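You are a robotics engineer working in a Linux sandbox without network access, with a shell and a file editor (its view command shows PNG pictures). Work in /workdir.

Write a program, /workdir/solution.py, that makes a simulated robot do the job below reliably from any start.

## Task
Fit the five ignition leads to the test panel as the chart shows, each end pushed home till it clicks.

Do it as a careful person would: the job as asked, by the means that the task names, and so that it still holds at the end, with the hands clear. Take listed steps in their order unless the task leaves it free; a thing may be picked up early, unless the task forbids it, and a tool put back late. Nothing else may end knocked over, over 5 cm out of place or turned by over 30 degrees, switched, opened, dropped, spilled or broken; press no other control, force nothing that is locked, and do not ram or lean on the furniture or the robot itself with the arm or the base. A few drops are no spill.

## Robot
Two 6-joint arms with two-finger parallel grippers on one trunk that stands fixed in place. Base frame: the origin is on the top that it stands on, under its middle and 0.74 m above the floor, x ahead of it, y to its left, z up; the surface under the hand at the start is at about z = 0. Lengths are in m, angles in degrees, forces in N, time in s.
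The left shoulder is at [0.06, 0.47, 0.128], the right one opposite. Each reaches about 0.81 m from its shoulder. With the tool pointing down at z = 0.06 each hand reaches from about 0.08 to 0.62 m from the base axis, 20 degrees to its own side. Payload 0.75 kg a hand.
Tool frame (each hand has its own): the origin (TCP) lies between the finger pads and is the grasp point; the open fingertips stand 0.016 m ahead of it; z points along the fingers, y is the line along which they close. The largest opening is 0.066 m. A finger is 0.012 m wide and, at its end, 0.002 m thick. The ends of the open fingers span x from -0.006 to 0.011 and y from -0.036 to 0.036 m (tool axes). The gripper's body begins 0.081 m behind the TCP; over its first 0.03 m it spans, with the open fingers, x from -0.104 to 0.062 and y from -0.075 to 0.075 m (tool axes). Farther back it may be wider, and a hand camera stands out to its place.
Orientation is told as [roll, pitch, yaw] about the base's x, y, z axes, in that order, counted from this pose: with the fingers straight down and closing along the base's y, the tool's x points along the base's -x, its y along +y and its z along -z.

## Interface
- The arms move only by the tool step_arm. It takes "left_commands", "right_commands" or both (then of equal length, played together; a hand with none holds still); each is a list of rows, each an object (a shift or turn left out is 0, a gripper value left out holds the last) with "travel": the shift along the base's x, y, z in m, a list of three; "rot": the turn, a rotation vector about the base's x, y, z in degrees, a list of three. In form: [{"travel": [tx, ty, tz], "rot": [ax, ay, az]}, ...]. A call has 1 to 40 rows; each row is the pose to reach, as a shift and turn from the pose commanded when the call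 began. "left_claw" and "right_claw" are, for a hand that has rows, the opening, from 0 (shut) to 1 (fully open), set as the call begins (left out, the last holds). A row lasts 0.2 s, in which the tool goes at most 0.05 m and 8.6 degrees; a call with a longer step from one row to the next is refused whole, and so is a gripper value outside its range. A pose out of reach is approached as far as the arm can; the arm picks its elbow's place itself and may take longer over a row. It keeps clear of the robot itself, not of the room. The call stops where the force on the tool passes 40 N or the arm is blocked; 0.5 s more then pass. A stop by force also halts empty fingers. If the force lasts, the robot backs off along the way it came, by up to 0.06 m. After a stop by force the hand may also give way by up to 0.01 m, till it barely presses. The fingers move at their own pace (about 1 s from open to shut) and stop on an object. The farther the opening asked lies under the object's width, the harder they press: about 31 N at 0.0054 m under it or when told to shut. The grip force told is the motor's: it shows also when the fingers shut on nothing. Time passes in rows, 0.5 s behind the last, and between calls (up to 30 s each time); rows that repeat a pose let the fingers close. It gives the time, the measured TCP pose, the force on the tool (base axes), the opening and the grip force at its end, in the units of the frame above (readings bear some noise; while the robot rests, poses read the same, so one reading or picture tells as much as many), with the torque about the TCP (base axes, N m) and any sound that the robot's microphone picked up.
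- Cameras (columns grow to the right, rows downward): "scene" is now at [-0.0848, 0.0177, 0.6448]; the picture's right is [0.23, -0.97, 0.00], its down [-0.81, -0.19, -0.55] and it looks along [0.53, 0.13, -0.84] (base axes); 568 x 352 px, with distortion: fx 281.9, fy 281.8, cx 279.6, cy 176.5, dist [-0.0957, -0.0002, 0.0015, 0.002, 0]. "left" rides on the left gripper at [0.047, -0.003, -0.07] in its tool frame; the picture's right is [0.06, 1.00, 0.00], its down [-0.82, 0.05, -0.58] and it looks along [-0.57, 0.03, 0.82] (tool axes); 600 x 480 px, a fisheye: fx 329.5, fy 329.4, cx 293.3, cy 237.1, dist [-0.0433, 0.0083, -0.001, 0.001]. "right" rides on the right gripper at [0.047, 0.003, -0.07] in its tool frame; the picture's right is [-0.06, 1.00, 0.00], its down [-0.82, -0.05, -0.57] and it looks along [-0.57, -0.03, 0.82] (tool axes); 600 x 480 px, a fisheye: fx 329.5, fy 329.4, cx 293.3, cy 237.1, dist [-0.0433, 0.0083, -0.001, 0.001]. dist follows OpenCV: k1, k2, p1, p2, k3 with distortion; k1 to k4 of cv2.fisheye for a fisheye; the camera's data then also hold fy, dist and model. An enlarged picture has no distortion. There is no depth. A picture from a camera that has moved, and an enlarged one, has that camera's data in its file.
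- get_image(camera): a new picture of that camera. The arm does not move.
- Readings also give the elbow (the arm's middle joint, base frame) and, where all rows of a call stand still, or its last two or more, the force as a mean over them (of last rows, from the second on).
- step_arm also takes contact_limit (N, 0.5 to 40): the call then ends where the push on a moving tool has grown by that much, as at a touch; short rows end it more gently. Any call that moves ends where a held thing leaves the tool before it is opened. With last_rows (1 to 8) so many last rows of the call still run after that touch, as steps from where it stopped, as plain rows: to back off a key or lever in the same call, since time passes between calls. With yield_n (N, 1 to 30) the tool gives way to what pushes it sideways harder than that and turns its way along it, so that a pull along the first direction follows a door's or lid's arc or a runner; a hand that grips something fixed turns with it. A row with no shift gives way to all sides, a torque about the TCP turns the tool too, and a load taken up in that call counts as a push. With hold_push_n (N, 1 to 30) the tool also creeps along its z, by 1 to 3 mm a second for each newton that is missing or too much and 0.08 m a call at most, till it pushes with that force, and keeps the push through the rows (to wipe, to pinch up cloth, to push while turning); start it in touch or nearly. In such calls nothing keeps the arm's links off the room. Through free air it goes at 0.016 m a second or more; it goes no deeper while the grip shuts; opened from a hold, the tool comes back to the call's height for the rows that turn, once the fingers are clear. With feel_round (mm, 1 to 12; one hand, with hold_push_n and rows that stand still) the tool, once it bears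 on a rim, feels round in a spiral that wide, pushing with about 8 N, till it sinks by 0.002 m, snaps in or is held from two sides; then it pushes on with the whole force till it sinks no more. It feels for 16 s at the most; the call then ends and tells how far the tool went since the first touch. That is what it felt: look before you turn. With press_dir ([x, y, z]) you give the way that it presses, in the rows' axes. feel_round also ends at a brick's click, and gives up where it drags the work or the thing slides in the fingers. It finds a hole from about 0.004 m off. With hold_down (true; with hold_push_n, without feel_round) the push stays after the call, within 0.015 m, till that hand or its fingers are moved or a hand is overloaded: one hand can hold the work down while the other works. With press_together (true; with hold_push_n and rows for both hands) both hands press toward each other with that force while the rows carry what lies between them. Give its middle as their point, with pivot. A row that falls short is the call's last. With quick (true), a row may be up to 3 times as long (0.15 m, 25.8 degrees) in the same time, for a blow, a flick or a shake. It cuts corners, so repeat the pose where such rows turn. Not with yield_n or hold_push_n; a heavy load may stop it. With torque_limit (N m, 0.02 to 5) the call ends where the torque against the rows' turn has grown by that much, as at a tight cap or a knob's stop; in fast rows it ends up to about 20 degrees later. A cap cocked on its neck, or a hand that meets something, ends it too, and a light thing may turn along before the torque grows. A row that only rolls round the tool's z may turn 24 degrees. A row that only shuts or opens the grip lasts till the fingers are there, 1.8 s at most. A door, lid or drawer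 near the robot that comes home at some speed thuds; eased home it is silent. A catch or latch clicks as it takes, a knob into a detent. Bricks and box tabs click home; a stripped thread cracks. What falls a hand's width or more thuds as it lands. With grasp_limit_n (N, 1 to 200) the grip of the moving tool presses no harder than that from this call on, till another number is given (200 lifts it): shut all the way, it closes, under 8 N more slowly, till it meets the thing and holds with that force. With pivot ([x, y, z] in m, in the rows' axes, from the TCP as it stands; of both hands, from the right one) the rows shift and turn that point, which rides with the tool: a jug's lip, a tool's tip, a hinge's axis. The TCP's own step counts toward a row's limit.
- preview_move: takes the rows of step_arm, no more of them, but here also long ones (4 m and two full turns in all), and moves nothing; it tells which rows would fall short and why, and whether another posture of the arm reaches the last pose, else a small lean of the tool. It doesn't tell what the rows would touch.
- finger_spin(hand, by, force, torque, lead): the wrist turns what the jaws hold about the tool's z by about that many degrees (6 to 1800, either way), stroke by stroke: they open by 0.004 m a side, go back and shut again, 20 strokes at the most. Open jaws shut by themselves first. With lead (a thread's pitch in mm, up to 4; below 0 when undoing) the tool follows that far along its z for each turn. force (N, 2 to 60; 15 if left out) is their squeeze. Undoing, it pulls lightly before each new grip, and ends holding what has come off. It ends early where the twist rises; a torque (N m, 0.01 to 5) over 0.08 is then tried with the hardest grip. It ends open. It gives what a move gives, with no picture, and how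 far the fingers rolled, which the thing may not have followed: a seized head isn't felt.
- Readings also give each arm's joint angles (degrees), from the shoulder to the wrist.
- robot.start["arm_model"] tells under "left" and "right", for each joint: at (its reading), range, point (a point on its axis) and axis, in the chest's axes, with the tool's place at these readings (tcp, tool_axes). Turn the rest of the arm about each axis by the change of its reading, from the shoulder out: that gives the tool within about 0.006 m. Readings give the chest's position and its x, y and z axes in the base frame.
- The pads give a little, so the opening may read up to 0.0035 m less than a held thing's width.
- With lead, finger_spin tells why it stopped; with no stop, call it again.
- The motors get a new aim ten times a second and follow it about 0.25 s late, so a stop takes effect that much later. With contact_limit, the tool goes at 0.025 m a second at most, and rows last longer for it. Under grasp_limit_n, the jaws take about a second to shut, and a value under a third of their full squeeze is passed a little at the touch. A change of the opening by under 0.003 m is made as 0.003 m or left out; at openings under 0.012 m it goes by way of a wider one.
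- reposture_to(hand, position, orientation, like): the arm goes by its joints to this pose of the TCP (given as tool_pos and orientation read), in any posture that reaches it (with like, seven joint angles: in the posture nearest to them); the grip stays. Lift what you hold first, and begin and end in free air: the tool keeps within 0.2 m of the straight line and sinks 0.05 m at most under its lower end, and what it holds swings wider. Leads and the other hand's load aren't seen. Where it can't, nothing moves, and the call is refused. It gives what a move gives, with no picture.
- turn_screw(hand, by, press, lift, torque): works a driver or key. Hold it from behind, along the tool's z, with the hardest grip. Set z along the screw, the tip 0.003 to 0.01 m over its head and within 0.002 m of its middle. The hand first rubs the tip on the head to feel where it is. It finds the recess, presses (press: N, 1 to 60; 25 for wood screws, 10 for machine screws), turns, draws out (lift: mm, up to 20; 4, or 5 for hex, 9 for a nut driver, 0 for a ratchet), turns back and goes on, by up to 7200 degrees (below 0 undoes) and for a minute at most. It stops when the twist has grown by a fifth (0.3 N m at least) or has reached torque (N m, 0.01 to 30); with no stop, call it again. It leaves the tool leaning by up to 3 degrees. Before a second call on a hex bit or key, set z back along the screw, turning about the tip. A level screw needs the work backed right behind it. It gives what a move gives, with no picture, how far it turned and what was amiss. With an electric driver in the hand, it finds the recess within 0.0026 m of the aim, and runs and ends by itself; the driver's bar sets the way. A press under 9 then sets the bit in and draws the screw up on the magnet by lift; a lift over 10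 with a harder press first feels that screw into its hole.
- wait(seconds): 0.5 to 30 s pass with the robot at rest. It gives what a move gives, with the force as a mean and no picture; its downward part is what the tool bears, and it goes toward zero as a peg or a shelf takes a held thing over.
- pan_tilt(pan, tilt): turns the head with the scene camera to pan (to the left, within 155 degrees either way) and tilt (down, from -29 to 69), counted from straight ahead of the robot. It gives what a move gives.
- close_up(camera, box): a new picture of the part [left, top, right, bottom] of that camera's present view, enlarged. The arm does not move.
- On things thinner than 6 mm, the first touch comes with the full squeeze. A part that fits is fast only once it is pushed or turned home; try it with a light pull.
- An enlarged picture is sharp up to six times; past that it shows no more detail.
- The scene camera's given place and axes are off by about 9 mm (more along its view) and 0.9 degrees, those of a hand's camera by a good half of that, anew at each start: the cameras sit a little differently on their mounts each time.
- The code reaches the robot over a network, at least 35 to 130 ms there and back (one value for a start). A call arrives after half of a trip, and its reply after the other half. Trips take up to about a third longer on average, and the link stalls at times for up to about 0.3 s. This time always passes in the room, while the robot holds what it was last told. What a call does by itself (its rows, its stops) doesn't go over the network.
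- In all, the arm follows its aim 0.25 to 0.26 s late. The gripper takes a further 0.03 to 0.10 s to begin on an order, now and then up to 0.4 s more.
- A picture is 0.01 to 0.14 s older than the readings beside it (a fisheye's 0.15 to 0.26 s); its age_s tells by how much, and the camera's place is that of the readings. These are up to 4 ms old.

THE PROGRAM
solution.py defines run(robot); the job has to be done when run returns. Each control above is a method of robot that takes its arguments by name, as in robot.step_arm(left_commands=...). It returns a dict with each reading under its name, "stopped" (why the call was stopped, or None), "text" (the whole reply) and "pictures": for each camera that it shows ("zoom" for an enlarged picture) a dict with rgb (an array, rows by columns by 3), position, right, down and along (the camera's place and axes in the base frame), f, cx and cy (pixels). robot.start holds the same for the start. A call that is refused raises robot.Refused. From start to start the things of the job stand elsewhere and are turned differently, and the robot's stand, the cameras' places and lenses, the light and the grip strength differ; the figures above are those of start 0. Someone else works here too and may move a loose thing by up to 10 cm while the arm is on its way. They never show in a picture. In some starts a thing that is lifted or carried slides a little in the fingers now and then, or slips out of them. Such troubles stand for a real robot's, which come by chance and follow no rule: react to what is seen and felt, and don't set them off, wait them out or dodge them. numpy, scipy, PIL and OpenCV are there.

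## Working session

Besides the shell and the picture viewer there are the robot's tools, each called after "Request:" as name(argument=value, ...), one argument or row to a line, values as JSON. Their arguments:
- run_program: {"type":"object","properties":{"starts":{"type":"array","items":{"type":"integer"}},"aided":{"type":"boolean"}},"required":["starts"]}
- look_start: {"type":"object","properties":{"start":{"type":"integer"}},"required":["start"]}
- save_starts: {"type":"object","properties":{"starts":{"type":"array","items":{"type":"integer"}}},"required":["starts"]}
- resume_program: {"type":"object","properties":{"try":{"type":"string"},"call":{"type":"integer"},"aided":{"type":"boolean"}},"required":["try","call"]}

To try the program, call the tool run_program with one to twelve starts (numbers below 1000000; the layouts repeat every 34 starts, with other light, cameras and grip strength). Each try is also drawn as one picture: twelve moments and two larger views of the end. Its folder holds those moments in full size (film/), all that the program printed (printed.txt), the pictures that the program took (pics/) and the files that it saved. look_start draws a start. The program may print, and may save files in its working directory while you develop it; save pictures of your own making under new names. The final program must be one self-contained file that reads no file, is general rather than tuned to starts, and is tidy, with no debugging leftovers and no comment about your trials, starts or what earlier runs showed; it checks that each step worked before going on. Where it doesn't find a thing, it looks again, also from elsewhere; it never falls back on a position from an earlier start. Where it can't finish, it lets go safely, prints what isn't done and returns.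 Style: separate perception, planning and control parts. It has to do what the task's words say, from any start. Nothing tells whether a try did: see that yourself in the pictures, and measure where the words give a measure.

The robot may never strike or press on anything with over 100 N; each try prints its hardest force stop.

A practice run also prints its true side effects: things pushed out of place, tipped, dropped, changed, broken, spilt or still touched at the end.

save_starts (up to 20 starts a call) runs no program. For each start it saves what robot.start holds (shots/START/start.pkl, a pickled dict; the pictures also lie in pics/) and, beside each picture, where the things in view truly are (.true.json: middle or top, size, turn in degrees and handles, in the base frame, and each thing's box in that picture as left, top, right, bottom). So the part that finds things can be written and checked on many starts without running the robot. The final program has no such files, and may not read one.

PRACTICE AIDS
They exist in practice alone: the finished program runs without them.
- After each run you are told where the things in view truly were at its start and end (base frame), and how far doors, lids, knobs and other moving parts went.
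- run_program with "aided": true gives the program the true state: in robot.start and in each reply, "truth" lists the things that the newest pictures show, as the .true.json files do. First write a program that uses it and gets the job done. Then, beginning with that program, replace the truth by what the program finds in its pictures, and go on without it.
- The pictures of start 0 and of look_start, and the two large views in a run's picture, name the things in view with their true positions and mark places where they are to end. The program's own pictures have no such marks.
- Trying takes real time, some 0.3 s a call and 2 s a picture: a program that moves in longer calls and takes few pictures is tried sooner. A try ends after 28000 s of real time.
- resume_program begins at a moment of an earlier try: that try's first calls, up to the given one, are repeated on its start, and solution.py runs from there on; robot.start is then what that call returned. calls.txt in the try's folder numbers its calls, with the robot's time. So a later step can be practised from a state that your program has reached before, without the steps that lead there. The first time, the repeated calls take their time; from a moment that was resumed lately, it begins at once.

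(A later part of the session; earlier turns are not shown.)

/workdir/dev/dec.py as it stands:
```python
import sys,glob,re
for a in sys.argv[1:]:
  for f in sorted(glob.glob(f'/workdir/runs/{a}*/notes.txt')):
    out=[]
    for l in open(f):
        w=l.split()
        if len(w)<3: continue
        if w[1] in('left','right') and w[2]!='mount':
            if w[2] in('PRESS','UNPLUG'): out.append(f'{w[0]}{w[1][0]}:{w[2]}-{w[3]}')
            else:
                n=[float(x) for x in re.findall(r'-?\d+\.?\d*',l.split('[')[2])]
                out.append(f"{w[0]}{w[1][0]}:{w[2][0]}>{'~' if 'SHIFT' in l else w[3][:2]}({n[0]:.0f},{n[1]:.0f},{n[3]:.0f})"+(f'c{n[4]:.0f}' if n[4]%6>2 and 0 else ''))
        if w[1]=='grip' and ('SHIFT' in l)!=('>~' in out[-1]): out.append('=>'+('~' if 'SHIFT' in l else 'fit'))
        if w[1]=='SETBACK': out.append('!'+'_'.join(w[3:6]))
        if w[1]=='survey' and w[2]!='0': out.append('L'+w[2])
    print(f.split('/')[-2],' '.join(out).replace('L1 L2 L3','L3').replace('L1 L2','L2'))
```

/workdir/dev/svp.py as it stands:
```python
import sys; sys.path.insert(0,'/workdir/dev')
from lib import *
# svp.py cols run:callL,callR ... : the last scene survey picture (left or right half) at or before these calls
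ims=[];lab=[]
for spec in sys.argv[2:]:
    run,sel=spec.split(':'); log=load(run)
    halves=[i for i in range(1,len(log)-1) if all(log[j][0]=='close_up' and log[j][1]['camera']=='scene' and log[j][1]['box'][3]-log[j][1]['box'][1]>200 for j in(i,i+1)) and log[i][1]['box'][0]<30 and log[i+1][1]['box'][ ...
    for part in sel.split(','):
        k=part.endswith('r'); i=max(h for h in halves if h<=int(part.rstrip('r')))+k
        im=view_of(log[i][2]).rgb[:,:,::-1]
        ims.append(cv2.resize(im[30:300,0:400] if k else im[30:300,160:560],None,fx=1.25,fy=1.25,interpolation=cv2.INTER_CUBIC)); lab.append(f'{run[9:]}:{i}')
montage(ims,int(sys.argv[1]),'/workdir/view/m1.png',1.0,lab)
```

```bash
cd /workdir && cat src/g_control.py src/f_planning.py
```

```text
# ======================================================================================
# Control: one arm
# ======================================================================================


class Setback(Exception):
    """A step did not work; the job looks again and tries anew."""


class Arm:
    """Moves one arm to true poses, and presses with it, in spite of its soft joints."""

    PLAY = np.radians([0.15, 0.6, 0.45, 0.15, 0.2, 0.18])     # by which friction makes each joint lag
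    STIFFNESS = np.array([68.0, 200, 240, 45, 120, 8])         # of each joint, in N m a radian
    TURNING = np.radians(0.1)                                  # a joint's step that is worth a reversal
    MOST_LAG = 63 * MM                                         # beyond this a push needs hold_push_n
    EMPTY = 9 * MM                                             # an opening that is too narrow for a plug

    def __init__(self, robot, hand):
        self.robot, self.hand, self.side = robot, hand, SIDES[hand]
        self.nominal = Kinematics.of(robot.start, hand)
        self.calibration = Calibration(self.nominal, ORIGIN)
        self.lens = View(robot.start["pictures"][hand])
        self.parking = Pose(np.array([0.24, 0.48 * self.side, 0.33]), tool_axes(0, 0))
        self.heard, self.held = "", None
        self.take(robot.start)
        self.mount = self.reading.inverse() @ self.lens.pose
        self.aim, self.slack = self.angles, np.zeros(6)

    @property
    def model(self):
        return self.calibration.model

    @property
    def pose(self):
        return self.model.forward(self.angles)

    def take(self, reply):
        """Note the readings of a reply."""
        axes = Rotation.from_euler("xyz", reply[f"{self.hand}_orientation"], degrees=True).as_matrix() @ TOOL_DOWN
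        self.reading = Pose(np.array(reply[f"{self.hand}_tool_pos"]), axes)
        rough = np.radians(reply[f"{self.hand}_joint angles"])[JOINTS]
        fine = self.nominal.inverse(self.reading, rough)
        self.angles = fine if fine is not None and np.abs(fine - rough).max() < 0.03 else rough
        self.opening = reply[f"{self.hand}_opening"]
        self.force = np.array(reply.get(f"{self.hand}_mean force", reply[f"{self.hand}_wrist_force"]))  # DEV
        self.heard += str(reply.get("heard", ""))
        return reply

    def drive(self, aims, opening=None, **options):
        """Command these joint angles, one set a row. Returns why the call was stopped, or None."""
        origin = self.nominal.forward(self.aim)
        steps = [origin.to(self.nominal.forward(aim)) for aim in aims]
        options[f"{self.hand}_commands"] = [{"travel": step[:3].tolist(), "rot": np.degrees(step[3:]).tolist()}
                                            for step in steps]
        if opening is not None:
            options[f"{self.hand}_claw"] = float(np.clip(opening / FULL_OPENING, 0, 1))
        try:
            stopped = self.take(self.robot.step_arm(**options))["stopped"]
        except self.robot.Refused as refusal:
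            raise Setback(f"a move of the {self.hand} arm was refused: {refusal}") from refusal
        self.aim, self.slack = (self.angles, np.zeros(6)) if stopped else (aims[-1], self.slack)
        return stopped

    def rows(self, aims, pace):
        """The way from the present command through these aims, cut into steps that fit into a row."""
        rows = [self.aim]
        for aim in aims:
            step = self.nominal.forward(rows[-1]).to(self.nominal.forward(aim))
            count = int(max(norm(step[:3]) / pace, norm(step[3:]) / 0.11) + 0.999) or 1
            rows += list(np.linspace(rows[-1], aim, count + 1)[1:])
        return rows[1:]

    def grip(self, opening):
        self.drive([self.aim], opening)

    def follow(self, path, pace=40 * MM, opening=None):
        """Pass through these postures; each joint's command leads by the play that it has to take up."""
        start = before = self.aim - self.PLAY * self.slack
        aims = []
        for angles in path:
            self.slack = np.clip(self.slack + (angles - before) / self.TURNING, -1, 1)
            aims.append(angles + self.PLAY * self.slack)
            before = angles
        rows = self.rows(aims, pace)
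        for first in range(0, len(rows), 30):
            part = rows[first:first + 30]
            stopped = self.drive(part + part[-1:], opening)
            if stopped:
                raise Setback(f"the {self.hand} arm was {stopped}")
        trust = 0.6 + 0.4 * ramp(np.abs(before - start).max(), 0.03, 0.1)
        self.aim = self.aim + trust * (self.angles - before)

    def wound(self, pose, point, force):
        """The aim at which the joints are wound up so that a point of the tool at this pose presses with that force."""
        angles = self.model.inverse(pose, self.angles)
        if angles is None:
            raise Setback(f"the {self.hand} arm cannot reach that far")
        tool, points, axes = self.model.chain(angles)
        jacobian = np.c_[np.cross(axes, tool.apply(point) - points), axes].T
        onward = angles - self.angles + np.linalg.solve(jacobian, np.r_[0.3 * MM * force, 0, 0, 0])
        return angles + self.PLAY * np.clip(onward / self.TURNING, -1, 1) + force @ jacobian[:3] / self.STIFFNESS

    def lag(self, aim):
        return self.nominal.forward(aim).p - self.reading.p

    def lean(self, steps, point):
        """Go through these poses and forces, with which a point of the held plug presses, a row each."""
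        aims = [self.wound(pose, point, force) for pose, force in steps]
        self.drive(self.rows(aims, 25 * MM) + aims[-1:] * 2)
        if self.opening < self.EMPTY:
            raise Setback("the plug has slipped out of the fingers")

    def weakness(self, point):
        """Grows with how far the first joint gives when the hand pushes ahead at this point."""
        reach = (point - self.model.points[0])[:2]
        return norm(reach) * abs(reach[1])

    def push(self, pose, point, force):
        """Make for this pose while a point of the tool presses straight on with that force."""
        aim = self.wound(pose, point, force)
        share = min(self.MOST_LAG / norm(self.lag(aim)), 1)
        self.lean([(pose, share * force)] * 3, point)
        if share < 1:
            way = unit(self.lag(aim) - self.lag(self.wound(pose, point, 0.9 * force)))
            self.drive(self.rows([aim], 40 * MM) + [aim] * 7, hold_push_n=float(force @ way), press_dir=way.tolist())

    def relax(self):
        """Stop pressing."""
        self.slack = np.zeros(6)
        self.drive(self.rows([self.angles] * 2, 25 * MM))

    def go(self, pose, pace=20 * MM, opening=None):
        """Move on a straight line to a pose nearby."""
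        goal = self.model.inverse(pose, self.angles)
        if goal is None:
            raise Setback(f"the {self.hand} arm cannot reach that far")
        self.follow(line(self.model, self.angles, goal, pace), pace * 1.5, opening)

    def travel(self, room, pose, height, opening=None, pace=40 * MM):
        """Move to a pose far off, clear of the room."""
        goal = self.model.posture(pose)
        width = max(self.opening, opening or 0)
        path = None if goal is None else plan_route(room, self.model, self.angles, goal, width, self.held, height)
        if path is None:
            raise Setback(f"the {self.hand} arm has no clear way")
        self.follow(path, pace, opening)

    def park(self, room):
        """Move out of the scene camera's view of the bench."""
        if norm(self.pose.p - self.parking.p) > 0.04:
            self.travel(room, self.parking, 0.2)

    def solids(self):
        """Hulls round the links and the hand."""
        tool, points, _ = self.model.chain(self.angles)
        foot = points[1] * [1, 1, 0]
        rods = [(foot, foot, 0.125), (foot, points[1], 0.09), (points[1], points[2], 0.06), (points[2], points[4], 0.06)]
        hand = [tool.apply(balls[:, None, :3] + (balls[:, 3, None, None] + 8 * MM) * BALL)
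                for balls in (HAND_BODY, finger_balls(self.opening))]
        return [np.r_[a + radius * BALL, b + radius * BALL] for a, b, radius in rods] + hand


# ======================================================================================
# Control: pushing a plug home
# ======================================================================================


class Insertion:
    """Works the plug that an arm holds into one socket."""

    INSIDE, OFF_LINE, LAST_STRETCH = 4 * MM, 3.5 * MM, 6.5 * MM
    # Forces ahead, away from the arm's own side and up, one after the other whenever the plug stands still.
    PUSHES = [(10, 0, 0), (14, 0, 0), (18, 0, 0), (22, 0, 3), (24, 5, -3), (24, -4, 0), (26, 5, 3), (26, 0, -4), (28, 6, 0)]

    def __init__(self, arm, fit, seated, held):
        self.arm, self.fit, self.seated, self.held = arm, fit, seated, held
        self.nose, self.inward, self.tip = seated.shape.nose, seated.axis, held.tip
        arm.heard = ""

    @property
    def depth(self):
        """How far the tip is beyond the socket's mouth."""
        return self.nose + (self.arm.pose.apply(self.tip) - self.seated.tip) @ self.inward

    @property
    def in_line(self):
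        return norm(np.cross(self.arm.pose.apply(self.tip) - self.seated.tip, self.inward)) < self.OFF_LINE

    @property
    def clicked(self):
        return "snap" in self.arm.heard and self.depth > self.nose - self.INSIDE

    @property
    def deep(self):
        """Whether the socket would hold the plug by itself."""
        return self.clicked or self.in_line and self.depth > self.nose - self.LAST_STRETCH

    def pose_at(self, depth):
        return self.fit.drawn(self.nose - depth)

    def where(self):  # DEV
        plug = self.held.carried_by(self.arm.pose)  # DEV
        return (plug.tip - self.seated.tip + self.nose * self.inward) * 1000, np.degrees(np.cross(self.inward, plug.axis))[1:], self.arm.force, self.arm.heard  # DEV

    def enter(self):
        """Set the tip on the mouth and circle it under a light push until it slips in."""
        for gap in (10, 3):
            self.arm.go(self.pose_at(-gap * MM), pace=4 * MM)
        note("   set", *self.where())  # DEV
        steps = [(self.pose_at(depth * MM), np.zeros(3)) for depth in (-1, 1, 3)]
        for force, radius in ((4, 1.5), (7, 2.5), (10, 2.5)):
            centre = self.pose_at(max(self.depth, MM) + 2 * MM)
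            ring = [centre.moved(radius * MM * turn(angle * self.inward) @ self.fit.up)
                    for angle in np.linspace(0, 2 * np.pi, 9)]
            self.arm.lean(steps + [(pose, force * self.inward) for pose in [centre] * 2 + ring + [centre]], self.tip)
            note("   wiggle", force, *self.where())  # DEV
            if self.depth > self.INSIDE or not self.in_line:
                break
            steps = []
        return self.depth > self.INSIDE and self.in_line

    def shove(self, way, pushes, done):
        """Push (way 1) or pull (way -1) until done, harder and with a waggle each time that the plug stands still."""
        pushes = list(pushes)
        while pushes and not done():
            before, (ahead, aside, up) = self.depth, pushes[0]
            lead = np.clip(self.nose + MM - before, MM, 3 * MM) if way > 0 else -4 * MM
            force = way * (ahead * self.inward - aside * self.arm.side * Y_AXIS) + up * Z_AXIS
            self.arm.push(self.pose_at(before + lead), self.tip, force)
            note("   push" if way > 0 else "   pull", ahead, *self.where())  # DEV
            if way * (self.depth - before) < 2 * MM:
                del pushes[0]
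        self.arm.relax()

    def push_home(self):
        self.shove(1, self.PUSHES, lambda: self.clicked or not self.in_line or self.depth > self.nose + 8 * MM)

    def withdraw(self):
        """Draw the plug out; False if it is fast in the socket."""
        self.arm.relax()
        self.shove(-1, [(0, 0, 0), (3, 0, 0), (6, 0, 0)] + self.PUSHES, lambda: self.depth < 0)
        if self.depth > self.INSIDE and self.in_line:
            return False
        self.arm.go(self.pose_at(-22 * MM), pace=8 * MM)
        return True


# ======================================================================================
# Planning: clearance
# ======================================================================================


def box_surface(*spans):
    lines = [np.linspace(low, high, int((high - low) / 14) + 2) for low, high in spans]
    points = np.array(list(itertools.product(*lines)))
    return points[np.any((points == np.min(spans, 1)) | (points == np.max(spans, 1)), axis=1)]


# The hand behind its fingers as balls in the tool frame: x, y, z and radius.
HAND_BODY = MM * np.r_[
    np.pad(box_surface((-40, 40), (-75, 75), (-111, -81)), ((0, 0), (0, 1))),
    np.pad(box_surface((-104, -40), (-30, 30), (-125, -81)), ((0, 0), (0, 1))),
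    [(47, 0, -70, 22), (52, 0, -90, 25), (0, 0, -135, 45), (0, 0, -170, 45), (0, 0, -200, 48)]]


def finger_balls(opening):
    corners = np.array([finger_corners(opening, z) for z in np.r_[16:-33:-6, -42:-82:-10] * MM])
    points = np.concatenate([corners, (corners[:, :, :2] + corners[:, :, 2:]) / 2], 2).reshape(-1, 3)
    return np.pad(points, ((0, 0), (0, 1)))


def rod_distances(points, a, b):
    along = np.clip((points - a) @ (b - a) / ((b - a) @ (b - a)), 0, 1)
    return np.linalg.norm(points - a - along[:, None] * (b - a), axis=1)


class Room:
    """What the hands have to keep off: the panel with its plugs, the chart, the wall and the robot."""

    ROBOT = [(np.zeros(3), 0.7 * Z_AXIS, 0.05)] + [
        (np.array([0.06, y, -0.1]), np.array([0.06, y, 0.08]), 0.11) for y in (-0.47, 0.47)]
    MIDDLE, HALF_FRONT = 55 * MM, 200 * MM

    def __init__(self, panel):
        self.panel = panel
        self.plugged = {}

    def seated(self, kind, socket):
        """A plug as it sits when it is home in that socket."""
        return Plug(kind, SOCKETS[socket] + SHAPES[kind].nose * X_AXIS, X_AXIS).carried_by(self.panel)

    def fitted_plugs(self, but=None):
        return [self.seated(kind, socket) for socket, kind in self.plugged.items() if socket != but]

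    def outward(self, point, side):
        """How far a point is from the middle of the panel, toward one side."""
        return side * (self.panel.local(point)[1] - self.MIDDLE)

    def in_front(self, plug):
        """Whether a lying plug is where the leads will hang."""
        return abs(self.outward(plug.middle, 1)) < self.HALF_FRONT

    def under_leads(self, plug, margin, but=None):
        """Whether the fitted leads, whose loops narrow toward the robot, hang over this lying plug."""
        x, y, _ = self.panel.local(plug.middle)
        span = [SOCKETS[socket][1] for socket in self.plugged if socket != but]
        margin += 0.7 * min(x + 60 * MM, 0)
        return bool(span) and x > -175 * MM and min(span) - margin < y < max(span) + margin

    def swept(self, lead, socket, points):
        """The share of these points that a lead is dragged over on its way to the socket."""
< truncated lines 313-318 >
...ocal(point)[1] < BENCH_SIDES[1] - margin

    def solids(self):
        """Hulls round what may hide the bench."""
        boxes = [self.panel.apply(list(itertools.product(*box))) for box in PANEL_BOXES[:5]]
        mast = np.array(list(itertools.product((-0.06, 0.045), (-0.05, 0.05), (0, 0.3))))
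        return boxes + [mast] + [plug_hull(plug, 2 * MM) for plug in self.fitted_plugs()]

    def gap(self, frame, balls, but=None):
        """The least distance from balls, given in a frame, to anything but the bench and the plug in one socket."""
        points, radii = frame.apply(balls[:, :3]), balls[:, 3]
        local = self.panel.local(points)[:, None]
        outside = np.maximum(PANEL_BOXES[..., 0] - local, local - PANEL_BOXES[..., 1])
        gaps = np.where(outside.max(2) > 0, np.linalg.norm(np.maximum(outside, 0), axis=2), outside.max(2)).min(1)
        for a, b, radius in self.ROBOT + [(plug.tip, plug.rear, plug.shape.radius) for plug in self.fitted_plugs(but)]:
            gaps = np.minimum(gaps, rod_distances(points, a, b) - radius)
        return float(np.min(gaps - radii))

    def gaps(self, model, angles, opening, but=None, held=None):
        """How far the fingers with their load are from things, and the rest of the arm from these and the bench."""
        tool, points, _ = model.chain(angles)
        forearm = np.c_[tool.local(np.linspace(points[4], points[2], 5)), np.full(5, 45 * MM)]
        body = np.r_[HAND_BODY, forearm]
        height = np.min(tool.apply(body[:, :3])[:, 2] - body[:, 3])
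        fingers = finger_balls(opening)
        if held is not None:
            fingers = np.r_[fingers, np.c_[np.linspace(held.tip, held.rear, 6), np.full(6, held.shape.radius)]]
        return self.gap(tool, fingers, but), min(self.gap(tool, body, but), height)


def shortfall(value, wanted):
    return max(0.0, 1 - value / wanted) ** 2


def strain(angles):
    """Cost of a posture that is stretched out or has its wrist nearly straight."""
    return 4 * shortfall(angles[2] - 0.4, 0.45) + 3 * shortfall(angles[4] - 0.2, 0.5)


# ======================================================================================
# Planning: fitting a plug
# ======================================================================================

@dataclass(frozen=True, eq=False)
class Fit:
    """How the hand stands when the plug that it holds is home."""
    pose: Pose
    inward: np.ndarray
    roll: float
    cost: float

    @property
    def up(self):
        """Square to the plug, the way in which the fingers come off it."""
        return unit(np.cross(self.inward, self.pose.R[:, 1]))

    def drawn(self, back, up=0.0):
        return self.pose.moved(up * self.up - back * self.inward)


def grip_frame(plug, pitch, roll, depth):
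    """The tool's pose for a grip on a lying plug, with the fingertips level with its underside."""
    R = align(heading(yaw_of(plug.axis)), plug.axis) @ tool_axes(yaw_of(plug.axis), pitch, roll)
    upright = tool_axes(0, pitch)
    tips = FINGER_OUTLINE[2:4] @ upright.T
    offset = [-tips[:, 0].mean() + 3 * MM, 0, -tips[:, 2].min() - plug.shape.radius]
    return Pose(plug.at(depth) + R @ upright.T @ offset, R)


def usual_depth(kind):
    return SHAPES[kind].shoulder - (12 if kind == "boot" else 9) * MM


def usual_hold(kind, pitch):
    """A plug in the tool frame, as a grip with this pitch should leave it."""
    plug = Plug(kind, np.zeros(3), X_AXIS)
    return plug.seen_from(grip_frame(plug, pitch, 0.0, usual_depth(kind)))


def levelled(held):
    """The tool's axes at which the held plug points along x and the fingers close along y."""
    across = unit(Y_AXIS - held.axis[1] * held.axis)
    return np.array([held.axis, across, np.cross(held.axis, across)])


def release_opening(kind):
    return 2 * SHAPES[kind].radius + 5 * MM


def plan_fit(room, model, side, held, socket, rolls=range(-15, 66, 5)):
    """The best roll about the held plug's axis for pushing it into the socket, or None."""
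    seated = room.seated(held.kind, socket)
    upright = room.panel.R @ levelled(held)
    best = None
    for roll in sorted(rolls, key=abs):
        if best is not None and (roll / 50) ** 2 > best.cost:
            break
        R = turn(seated.axis * np.radians(-side * roll)) @ upright
        pose = Pose(seated.tip - R @ held.tip, R)
        angles = model.posture(pose.moved(np.array([12, 0, 8]) * MM))
        if angles is None:
            continue
        fingers, body = room.gaps(model, model.inverse(pose, angles), release_opening(held.kind), but=socket)
        cost = strain(angles) + 6 * shortfall(fingers, 5 * MM) + 6 * shortfall(body, 20 * MM) + (roll / 50) ** 2
        if fingers > 0 and body > 4 * MM and (best is None or cost < best.cost):
            best = Fit(pose, seated.axis, roll, cost)
    return best


# ======================================================================================
# Planning: gripping a plug
# ======================================================================================

HOVER, ABOVE = 45 * MM, 20 * MM


@dataclass(frozen=True, eq=False)
class Grip:
    """How the hand takes a lying plug: its lean, how far behind the tip, and from where it comes."""
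    plug: Plug
    pitch: float
    roll: float
    depth: float
    cost: float
    standoff: np.ndarray
    gaps: tuple = (5 * MM, 5 * MM)     # between the plug and the open fingers, on its right and on its left
    crowding: float = 0.0              # from 0 to 1, how likely the fingers are to catch something else too

    @property
    def radius(self):
        return float(np.interp(self.depth, *self.plug.shape.profile.T))

    @property
    def opening(self):
        return sum(self.gaps) + 2 * self.radius

    @property
    def across(self):
        return unit(np.cross(Z_AXIS, self.plug.axis))

    @property
    def centred(self):
        """The tool's pose with the plug midway between the fingers."""
        frame = grip_frame(self.plug, self.pitch, self.roll, self.depth)
        return frame.moved(self.plug.shape.radius * abs(np.sin(np.radians(self.roll))) * Z_AXIS)

    @property
    def pose(self):
        return self.centred.moved((self.gaps[1] - self.gaps[0]) / 2 * self.across)

    @property
    def above(self):
        return self.pose.moved(ABOVE * Z_AXIS)

    @property
    def hover(self):
        return self.pose.moved(HOVER * Z_AXIS + self.standoff)

    def holds(self, opening):
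        """Whether shut fingers that stand this wide have what they were meant to take."""
        return -4 * MM < opening - 2 * self.radius < 0.5 * MM

    def sweep(self, side, near, far):
        """Rows of points beside the plug, between two distances from it, that a fingertip passes over."""
        middle = self.plug.at(self.depth) - (self.plug.shape.radius - 3 * MM) * Z_AXIS
        rows = middle + side * (self.radius + np.arange(near, far, MM))[:, None] * self.across
        return rows[:, None] + grid((self.plug.axis, 7 * MM, 1.75 * MM))


def fitting_holds(room, model, side, kind, socket):
    """Pitch, roll, depth and cost of the grips from which a plug can go into the socket."""
    holds = []
    for pitch in (20, 26, 33, 40):
        fit = plan_fit(room, model, side, usual_hold(kind, pitch), socket)
        if fit is not None:
            holds += [(pitch, roll, usual_depth(kind), fit.cost + ((pitch - 26) / 20) ** 2 + (roll / 14) ** 2)
                      for roll in (0, -10, 10, -18, 18)]
    return holds


def shifting_holds(kind):
    """For some places on a plug and its cable, the grips there that only serve to lay it elsewhere."""
    shape = SHAPES[kind]
    depths = [(usual_depth(kind), 0.0), (shape.nose + 6 * MM, 0.5),
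              (shape.length + 12 * MM, 0.7), (shape.length + 28 * MM, 1.2)]
    return [[(pitch, roll, depth, cost + abs(pitch - 20) / 40 + abs(roll) / 20)
             for pitch in (-25, 0, 20, 36) for roll in (0, -15, 15, -30, 30)] for depth, cost in depths]


def place_fingers(grip, sight):
    """The grip with the depth and gaps at which the shutting fingers meet the least of what the sight shows.

    Where something lies close beside the plug, the finger leaves no gap and wedges in between the two.
    """
    stray = 0.12 * max(grip.depth - grip.plug.shape.length, 0)     # by which a cable may leave the plug's line

    def best_gap(option, side):
        gaps = []
        for gap in (5 * MM, 3.5 * MM, 0):
            points = option.sweep(side, stray + sight.BLUR, stray + max(gap + 3 * MM, sight.BLUR + MM))
            share = sight.clutter(points).mean(1).max()
            gaps.append((share + 20 * (5 * MM - gap), share, stray + gap))
        return min(gaps)

    options = []
    for shift in (0, -3 * MM, 3 * MM):
        option = replace(grip, depth=grip.depth + shift)
        costs, shares, gaps = zip(*(best_gap(option, side) for side in (-1, 1)))
        options.append((sum(costs) + 20 * abs(shift), replace(option, gaps=gaps, crowding=np.tanh(3 * sum(shares)))))
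    return min(options, key=lambda option: option[0])[1]


def plan_grip(room, model, plug, holds):
    """The best of these holds for a lying plug, or None. Near the panel the hand comes from in front of it."""
    standoffs = [(12 * MM * plug.axis, 0.0)] + [(-back * MM * room.panel.R[:, 0], back / 100) for back in (15, 40)]
    options = [Grip(plug, pitch, roll, depth, cost + extra, standoff)
               for pitch, roll, depth, cost in holds for standoff, extra in standoffs]
    best = None
    for grip in sorted(options, key=lambda grip: grip.cost):
        if best is not None and grip.cost > best.cost:
            break
        postures = [model.posture(pose) for pose in (grip.pose, grip.above, grip.hover.moved(10 * MM * Z_AXIS))]
        if any(angles is None for angles in postures) or abs(postures[0][5] - postures[2][5]) > 1:
            continue
        fingers, body = np.min([room.gaps(model, angles, grip.opening) for angles in postures], 0)
        cost = grip.cost + strain(postures[2]) / 2 + 4 * shortfall(fingers, 10 * MM) + 4 * shortfall(body, 20 * MM)
        if fingers > MM and body > 5 * MM and (best is None or cost < best.cost):
            best = replace(grip, cost=cost)
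    return best


@dataclass(frozen=True, eq=False)
class Rest:
    """Where a plug had best be laid: how far out from the panel's middle, and near which point of its cable."""
    outward: float = 0.26
    tether: np.ndarray = None


def plan_rest(room, model, bench, held, side, rest):
    """The tool's pose for laying a held plug on a free spot on the arm's side, or None.

    The farther out, the farther ahead it has to lie, because of the arm's own foot.
    """
    outward = np.clip(rest.outward, 0.26, 0.5)
    home = room.panel.apply([-0.08 + 0.6 * (outward - 0.26), room.MIDDLE + side * outward, held.shape.radius])
    options = []
    for shift in grid((X_AXIS, 0.15, 0.025), (Y_AXIS, 0.2, 0.025)):
        for yaw in (0, 25, 50):
            plug = Plug(held.kind, home + shift, heading(side * yaw))
            along = np.linspace(plug.tip, plug.rear, 5)
            if room.on_bench(plug.tip, 0.08) and (rest.tether is None or norm(plug.rear - rest.tether) < 0.2):
                free = min(bench.at("room", along).min(), 20 * MM) * (1 - bench.at("unseen", along).max())
                options.append((norm(shift) / 0.05 + abs(yaw - 30) / 60 - free / 0.008 + 4 * room.in_front(plug), plug))
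    for _, plug in sorted(options, key=lambda option: option[0]):
        R = align(X_AXIS, plug.axis) @ levelled(held)
        pose = Pose(plug.tip - R @ held.tip, R)
        angles = model.posture(pose.moved(0.06 * Z_AXIS))
        if angles is not None:
            fingers, body = room.gaps(model, model.inverse(pose, angles), 30 * MM)
            if fingers > 20 * MM and body > 5 * MM:
                return pose
    return None


def plan_station(room, model, place):
    """A pose near this place from which the hand's camera looks down on the bench, or None."""
    for shift in sorted(grid((X_AXIS, 0.04, 0.04), (Y_AXIS, 0.12, 0.04), (Z_AXIS, 0.04, 0.04)), key=norm):
        for pitch in (12, 0, 25):
            pose = Pose(place + shift, tool_axes(0, pitch))
            angles = model.posture(pose)
            if angles is not None and min(room.gaps(model, angles, FULL_OPENING)) > 30 * MM:
                return pose
    return None


# ======================================================================================
# Planning: routes
# ======================================================================================


def line(model, start, goal, step=20 * MM):
    """Postures from start to goal that keep the tool on a straight line where the arm can."""
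    a, b = model.forward(start).p, model.forward(goal).p
    count = int(max(norm(b - a) / step, np.abs(goal - start).max() / 0.12)) + 1
    path = []
    for share in np.linspace(0, 1, count + 1)[1:-1]:
        seed = start + share * (goal - start)
        angles = model.inverse(Pose(a + share * (b - a), model.forward(seed).R), seed)
        path.append(seed if angles is None or angles[2] < 0.35 else angles)
    return path + [goal]


def shifted_posture(model, angles, shift):
    """The posture with the tool shifted, drawn in toward the shoulder if need be; or None."""
    pose = model.forward(angles).moved(shift)
    inward = unit((model.points[1] - pose.p) * [1, 1, 0])
    for step in np.arange(0, 0.13, 0.015):
        other = model.posture(pose.moved(step * inward))
        if other is not None and abs(other[5] - angles[5]) < 2:
            return other
    return None


def plan_route(room, model, start, goal, opening, held, height):
    """Postures from start to goal by way of a cruising height, in front of the panel if need be; or None."""

    def vias(angles, level, front):
        place = room.panel.local(model.forward(angles).p)
        lift, back = max(level - place[2], 0) * Z_AXIS, min(front - place[0], 0) * room.panel.R[:, 0]
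        first = back if place[2] < CAP_HEIGHT else lift
        return [shifted_posture(model, angles, shift) for shift in (first, lift + back) if norm(shift) > 5 * MM]

    def clearance(path):
        return min(min(room.gaps(model, angles, opening, held=held)) for angles in path)

    wanted = min(20 * MM, clearance([start, goal]) - MM)
    best, best_gap = None, min(3 * MM, wanted - 3 * MM)
    for level, front in itertools.product((height, height + 0.05, height + 0.1), (1.0, -0.08, -0.13)):
        stops = [start, *vias(start, level, front), *vias(goal, level, front)[::-1], goal]
        stops = [angles for angles in stops if angles is not None]
        path = [angles for a, b in zip(stops, stops[1:]) if norm(a - b) > 1e-6 for angles in line(model, a, b)] or [goal]
        gap = clearance(path)
        if gap > best_gap:
            best, best_gap = path, gap
        if gap >= wanted:
            break
    return best
```

```bash
cd /workdir && python dev/dec.py 032_start92 | head -80; python dev/svp.py 3 032_start92:381,415,460,490,519,557
```

```text
032_start92 [53]l:b>2(64,381,36) L1 [89]l:o>bl(-39,342,49) =>~ [108]l:o>bl(-90,397,75) L3 [167]r:o>gr(107,-313,-39) L3 [206]r:b>4(-60,-201,-47) L3 [256]r:g>co(-86,-152,-19) [282]r:g>mi(-80,-230,-54) L2 [317]l:b>1(-111,242,-34) [344]l:o>wh(-64,305,29) [381]l:b>3(158,381,32) L3 [431]l:UNPLUG-3 [460]l:b>3(-6,436,26) [490]l:UNPLUG-3 [519]l:b>3(-7,441,27) L1 [557]l:o>ye(-80,57,-50) !plug_is_no L1 [570]l:o>~(8,160,34) !plug_is_no L3 !plug_for_it L3 !plug_for_it L3 [631]l:o>ye(-81,180,60) !plug_is_no L3 [653]l:o>ye(-82,180,59) !plug_is_no L1 [665]l:o>ye(-76,50,-49) !plug_is_no L3 !plug_for_it L3 !plug_for_it L3 [724]r:o>ye(-84,180,62) !right_arm_was
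```

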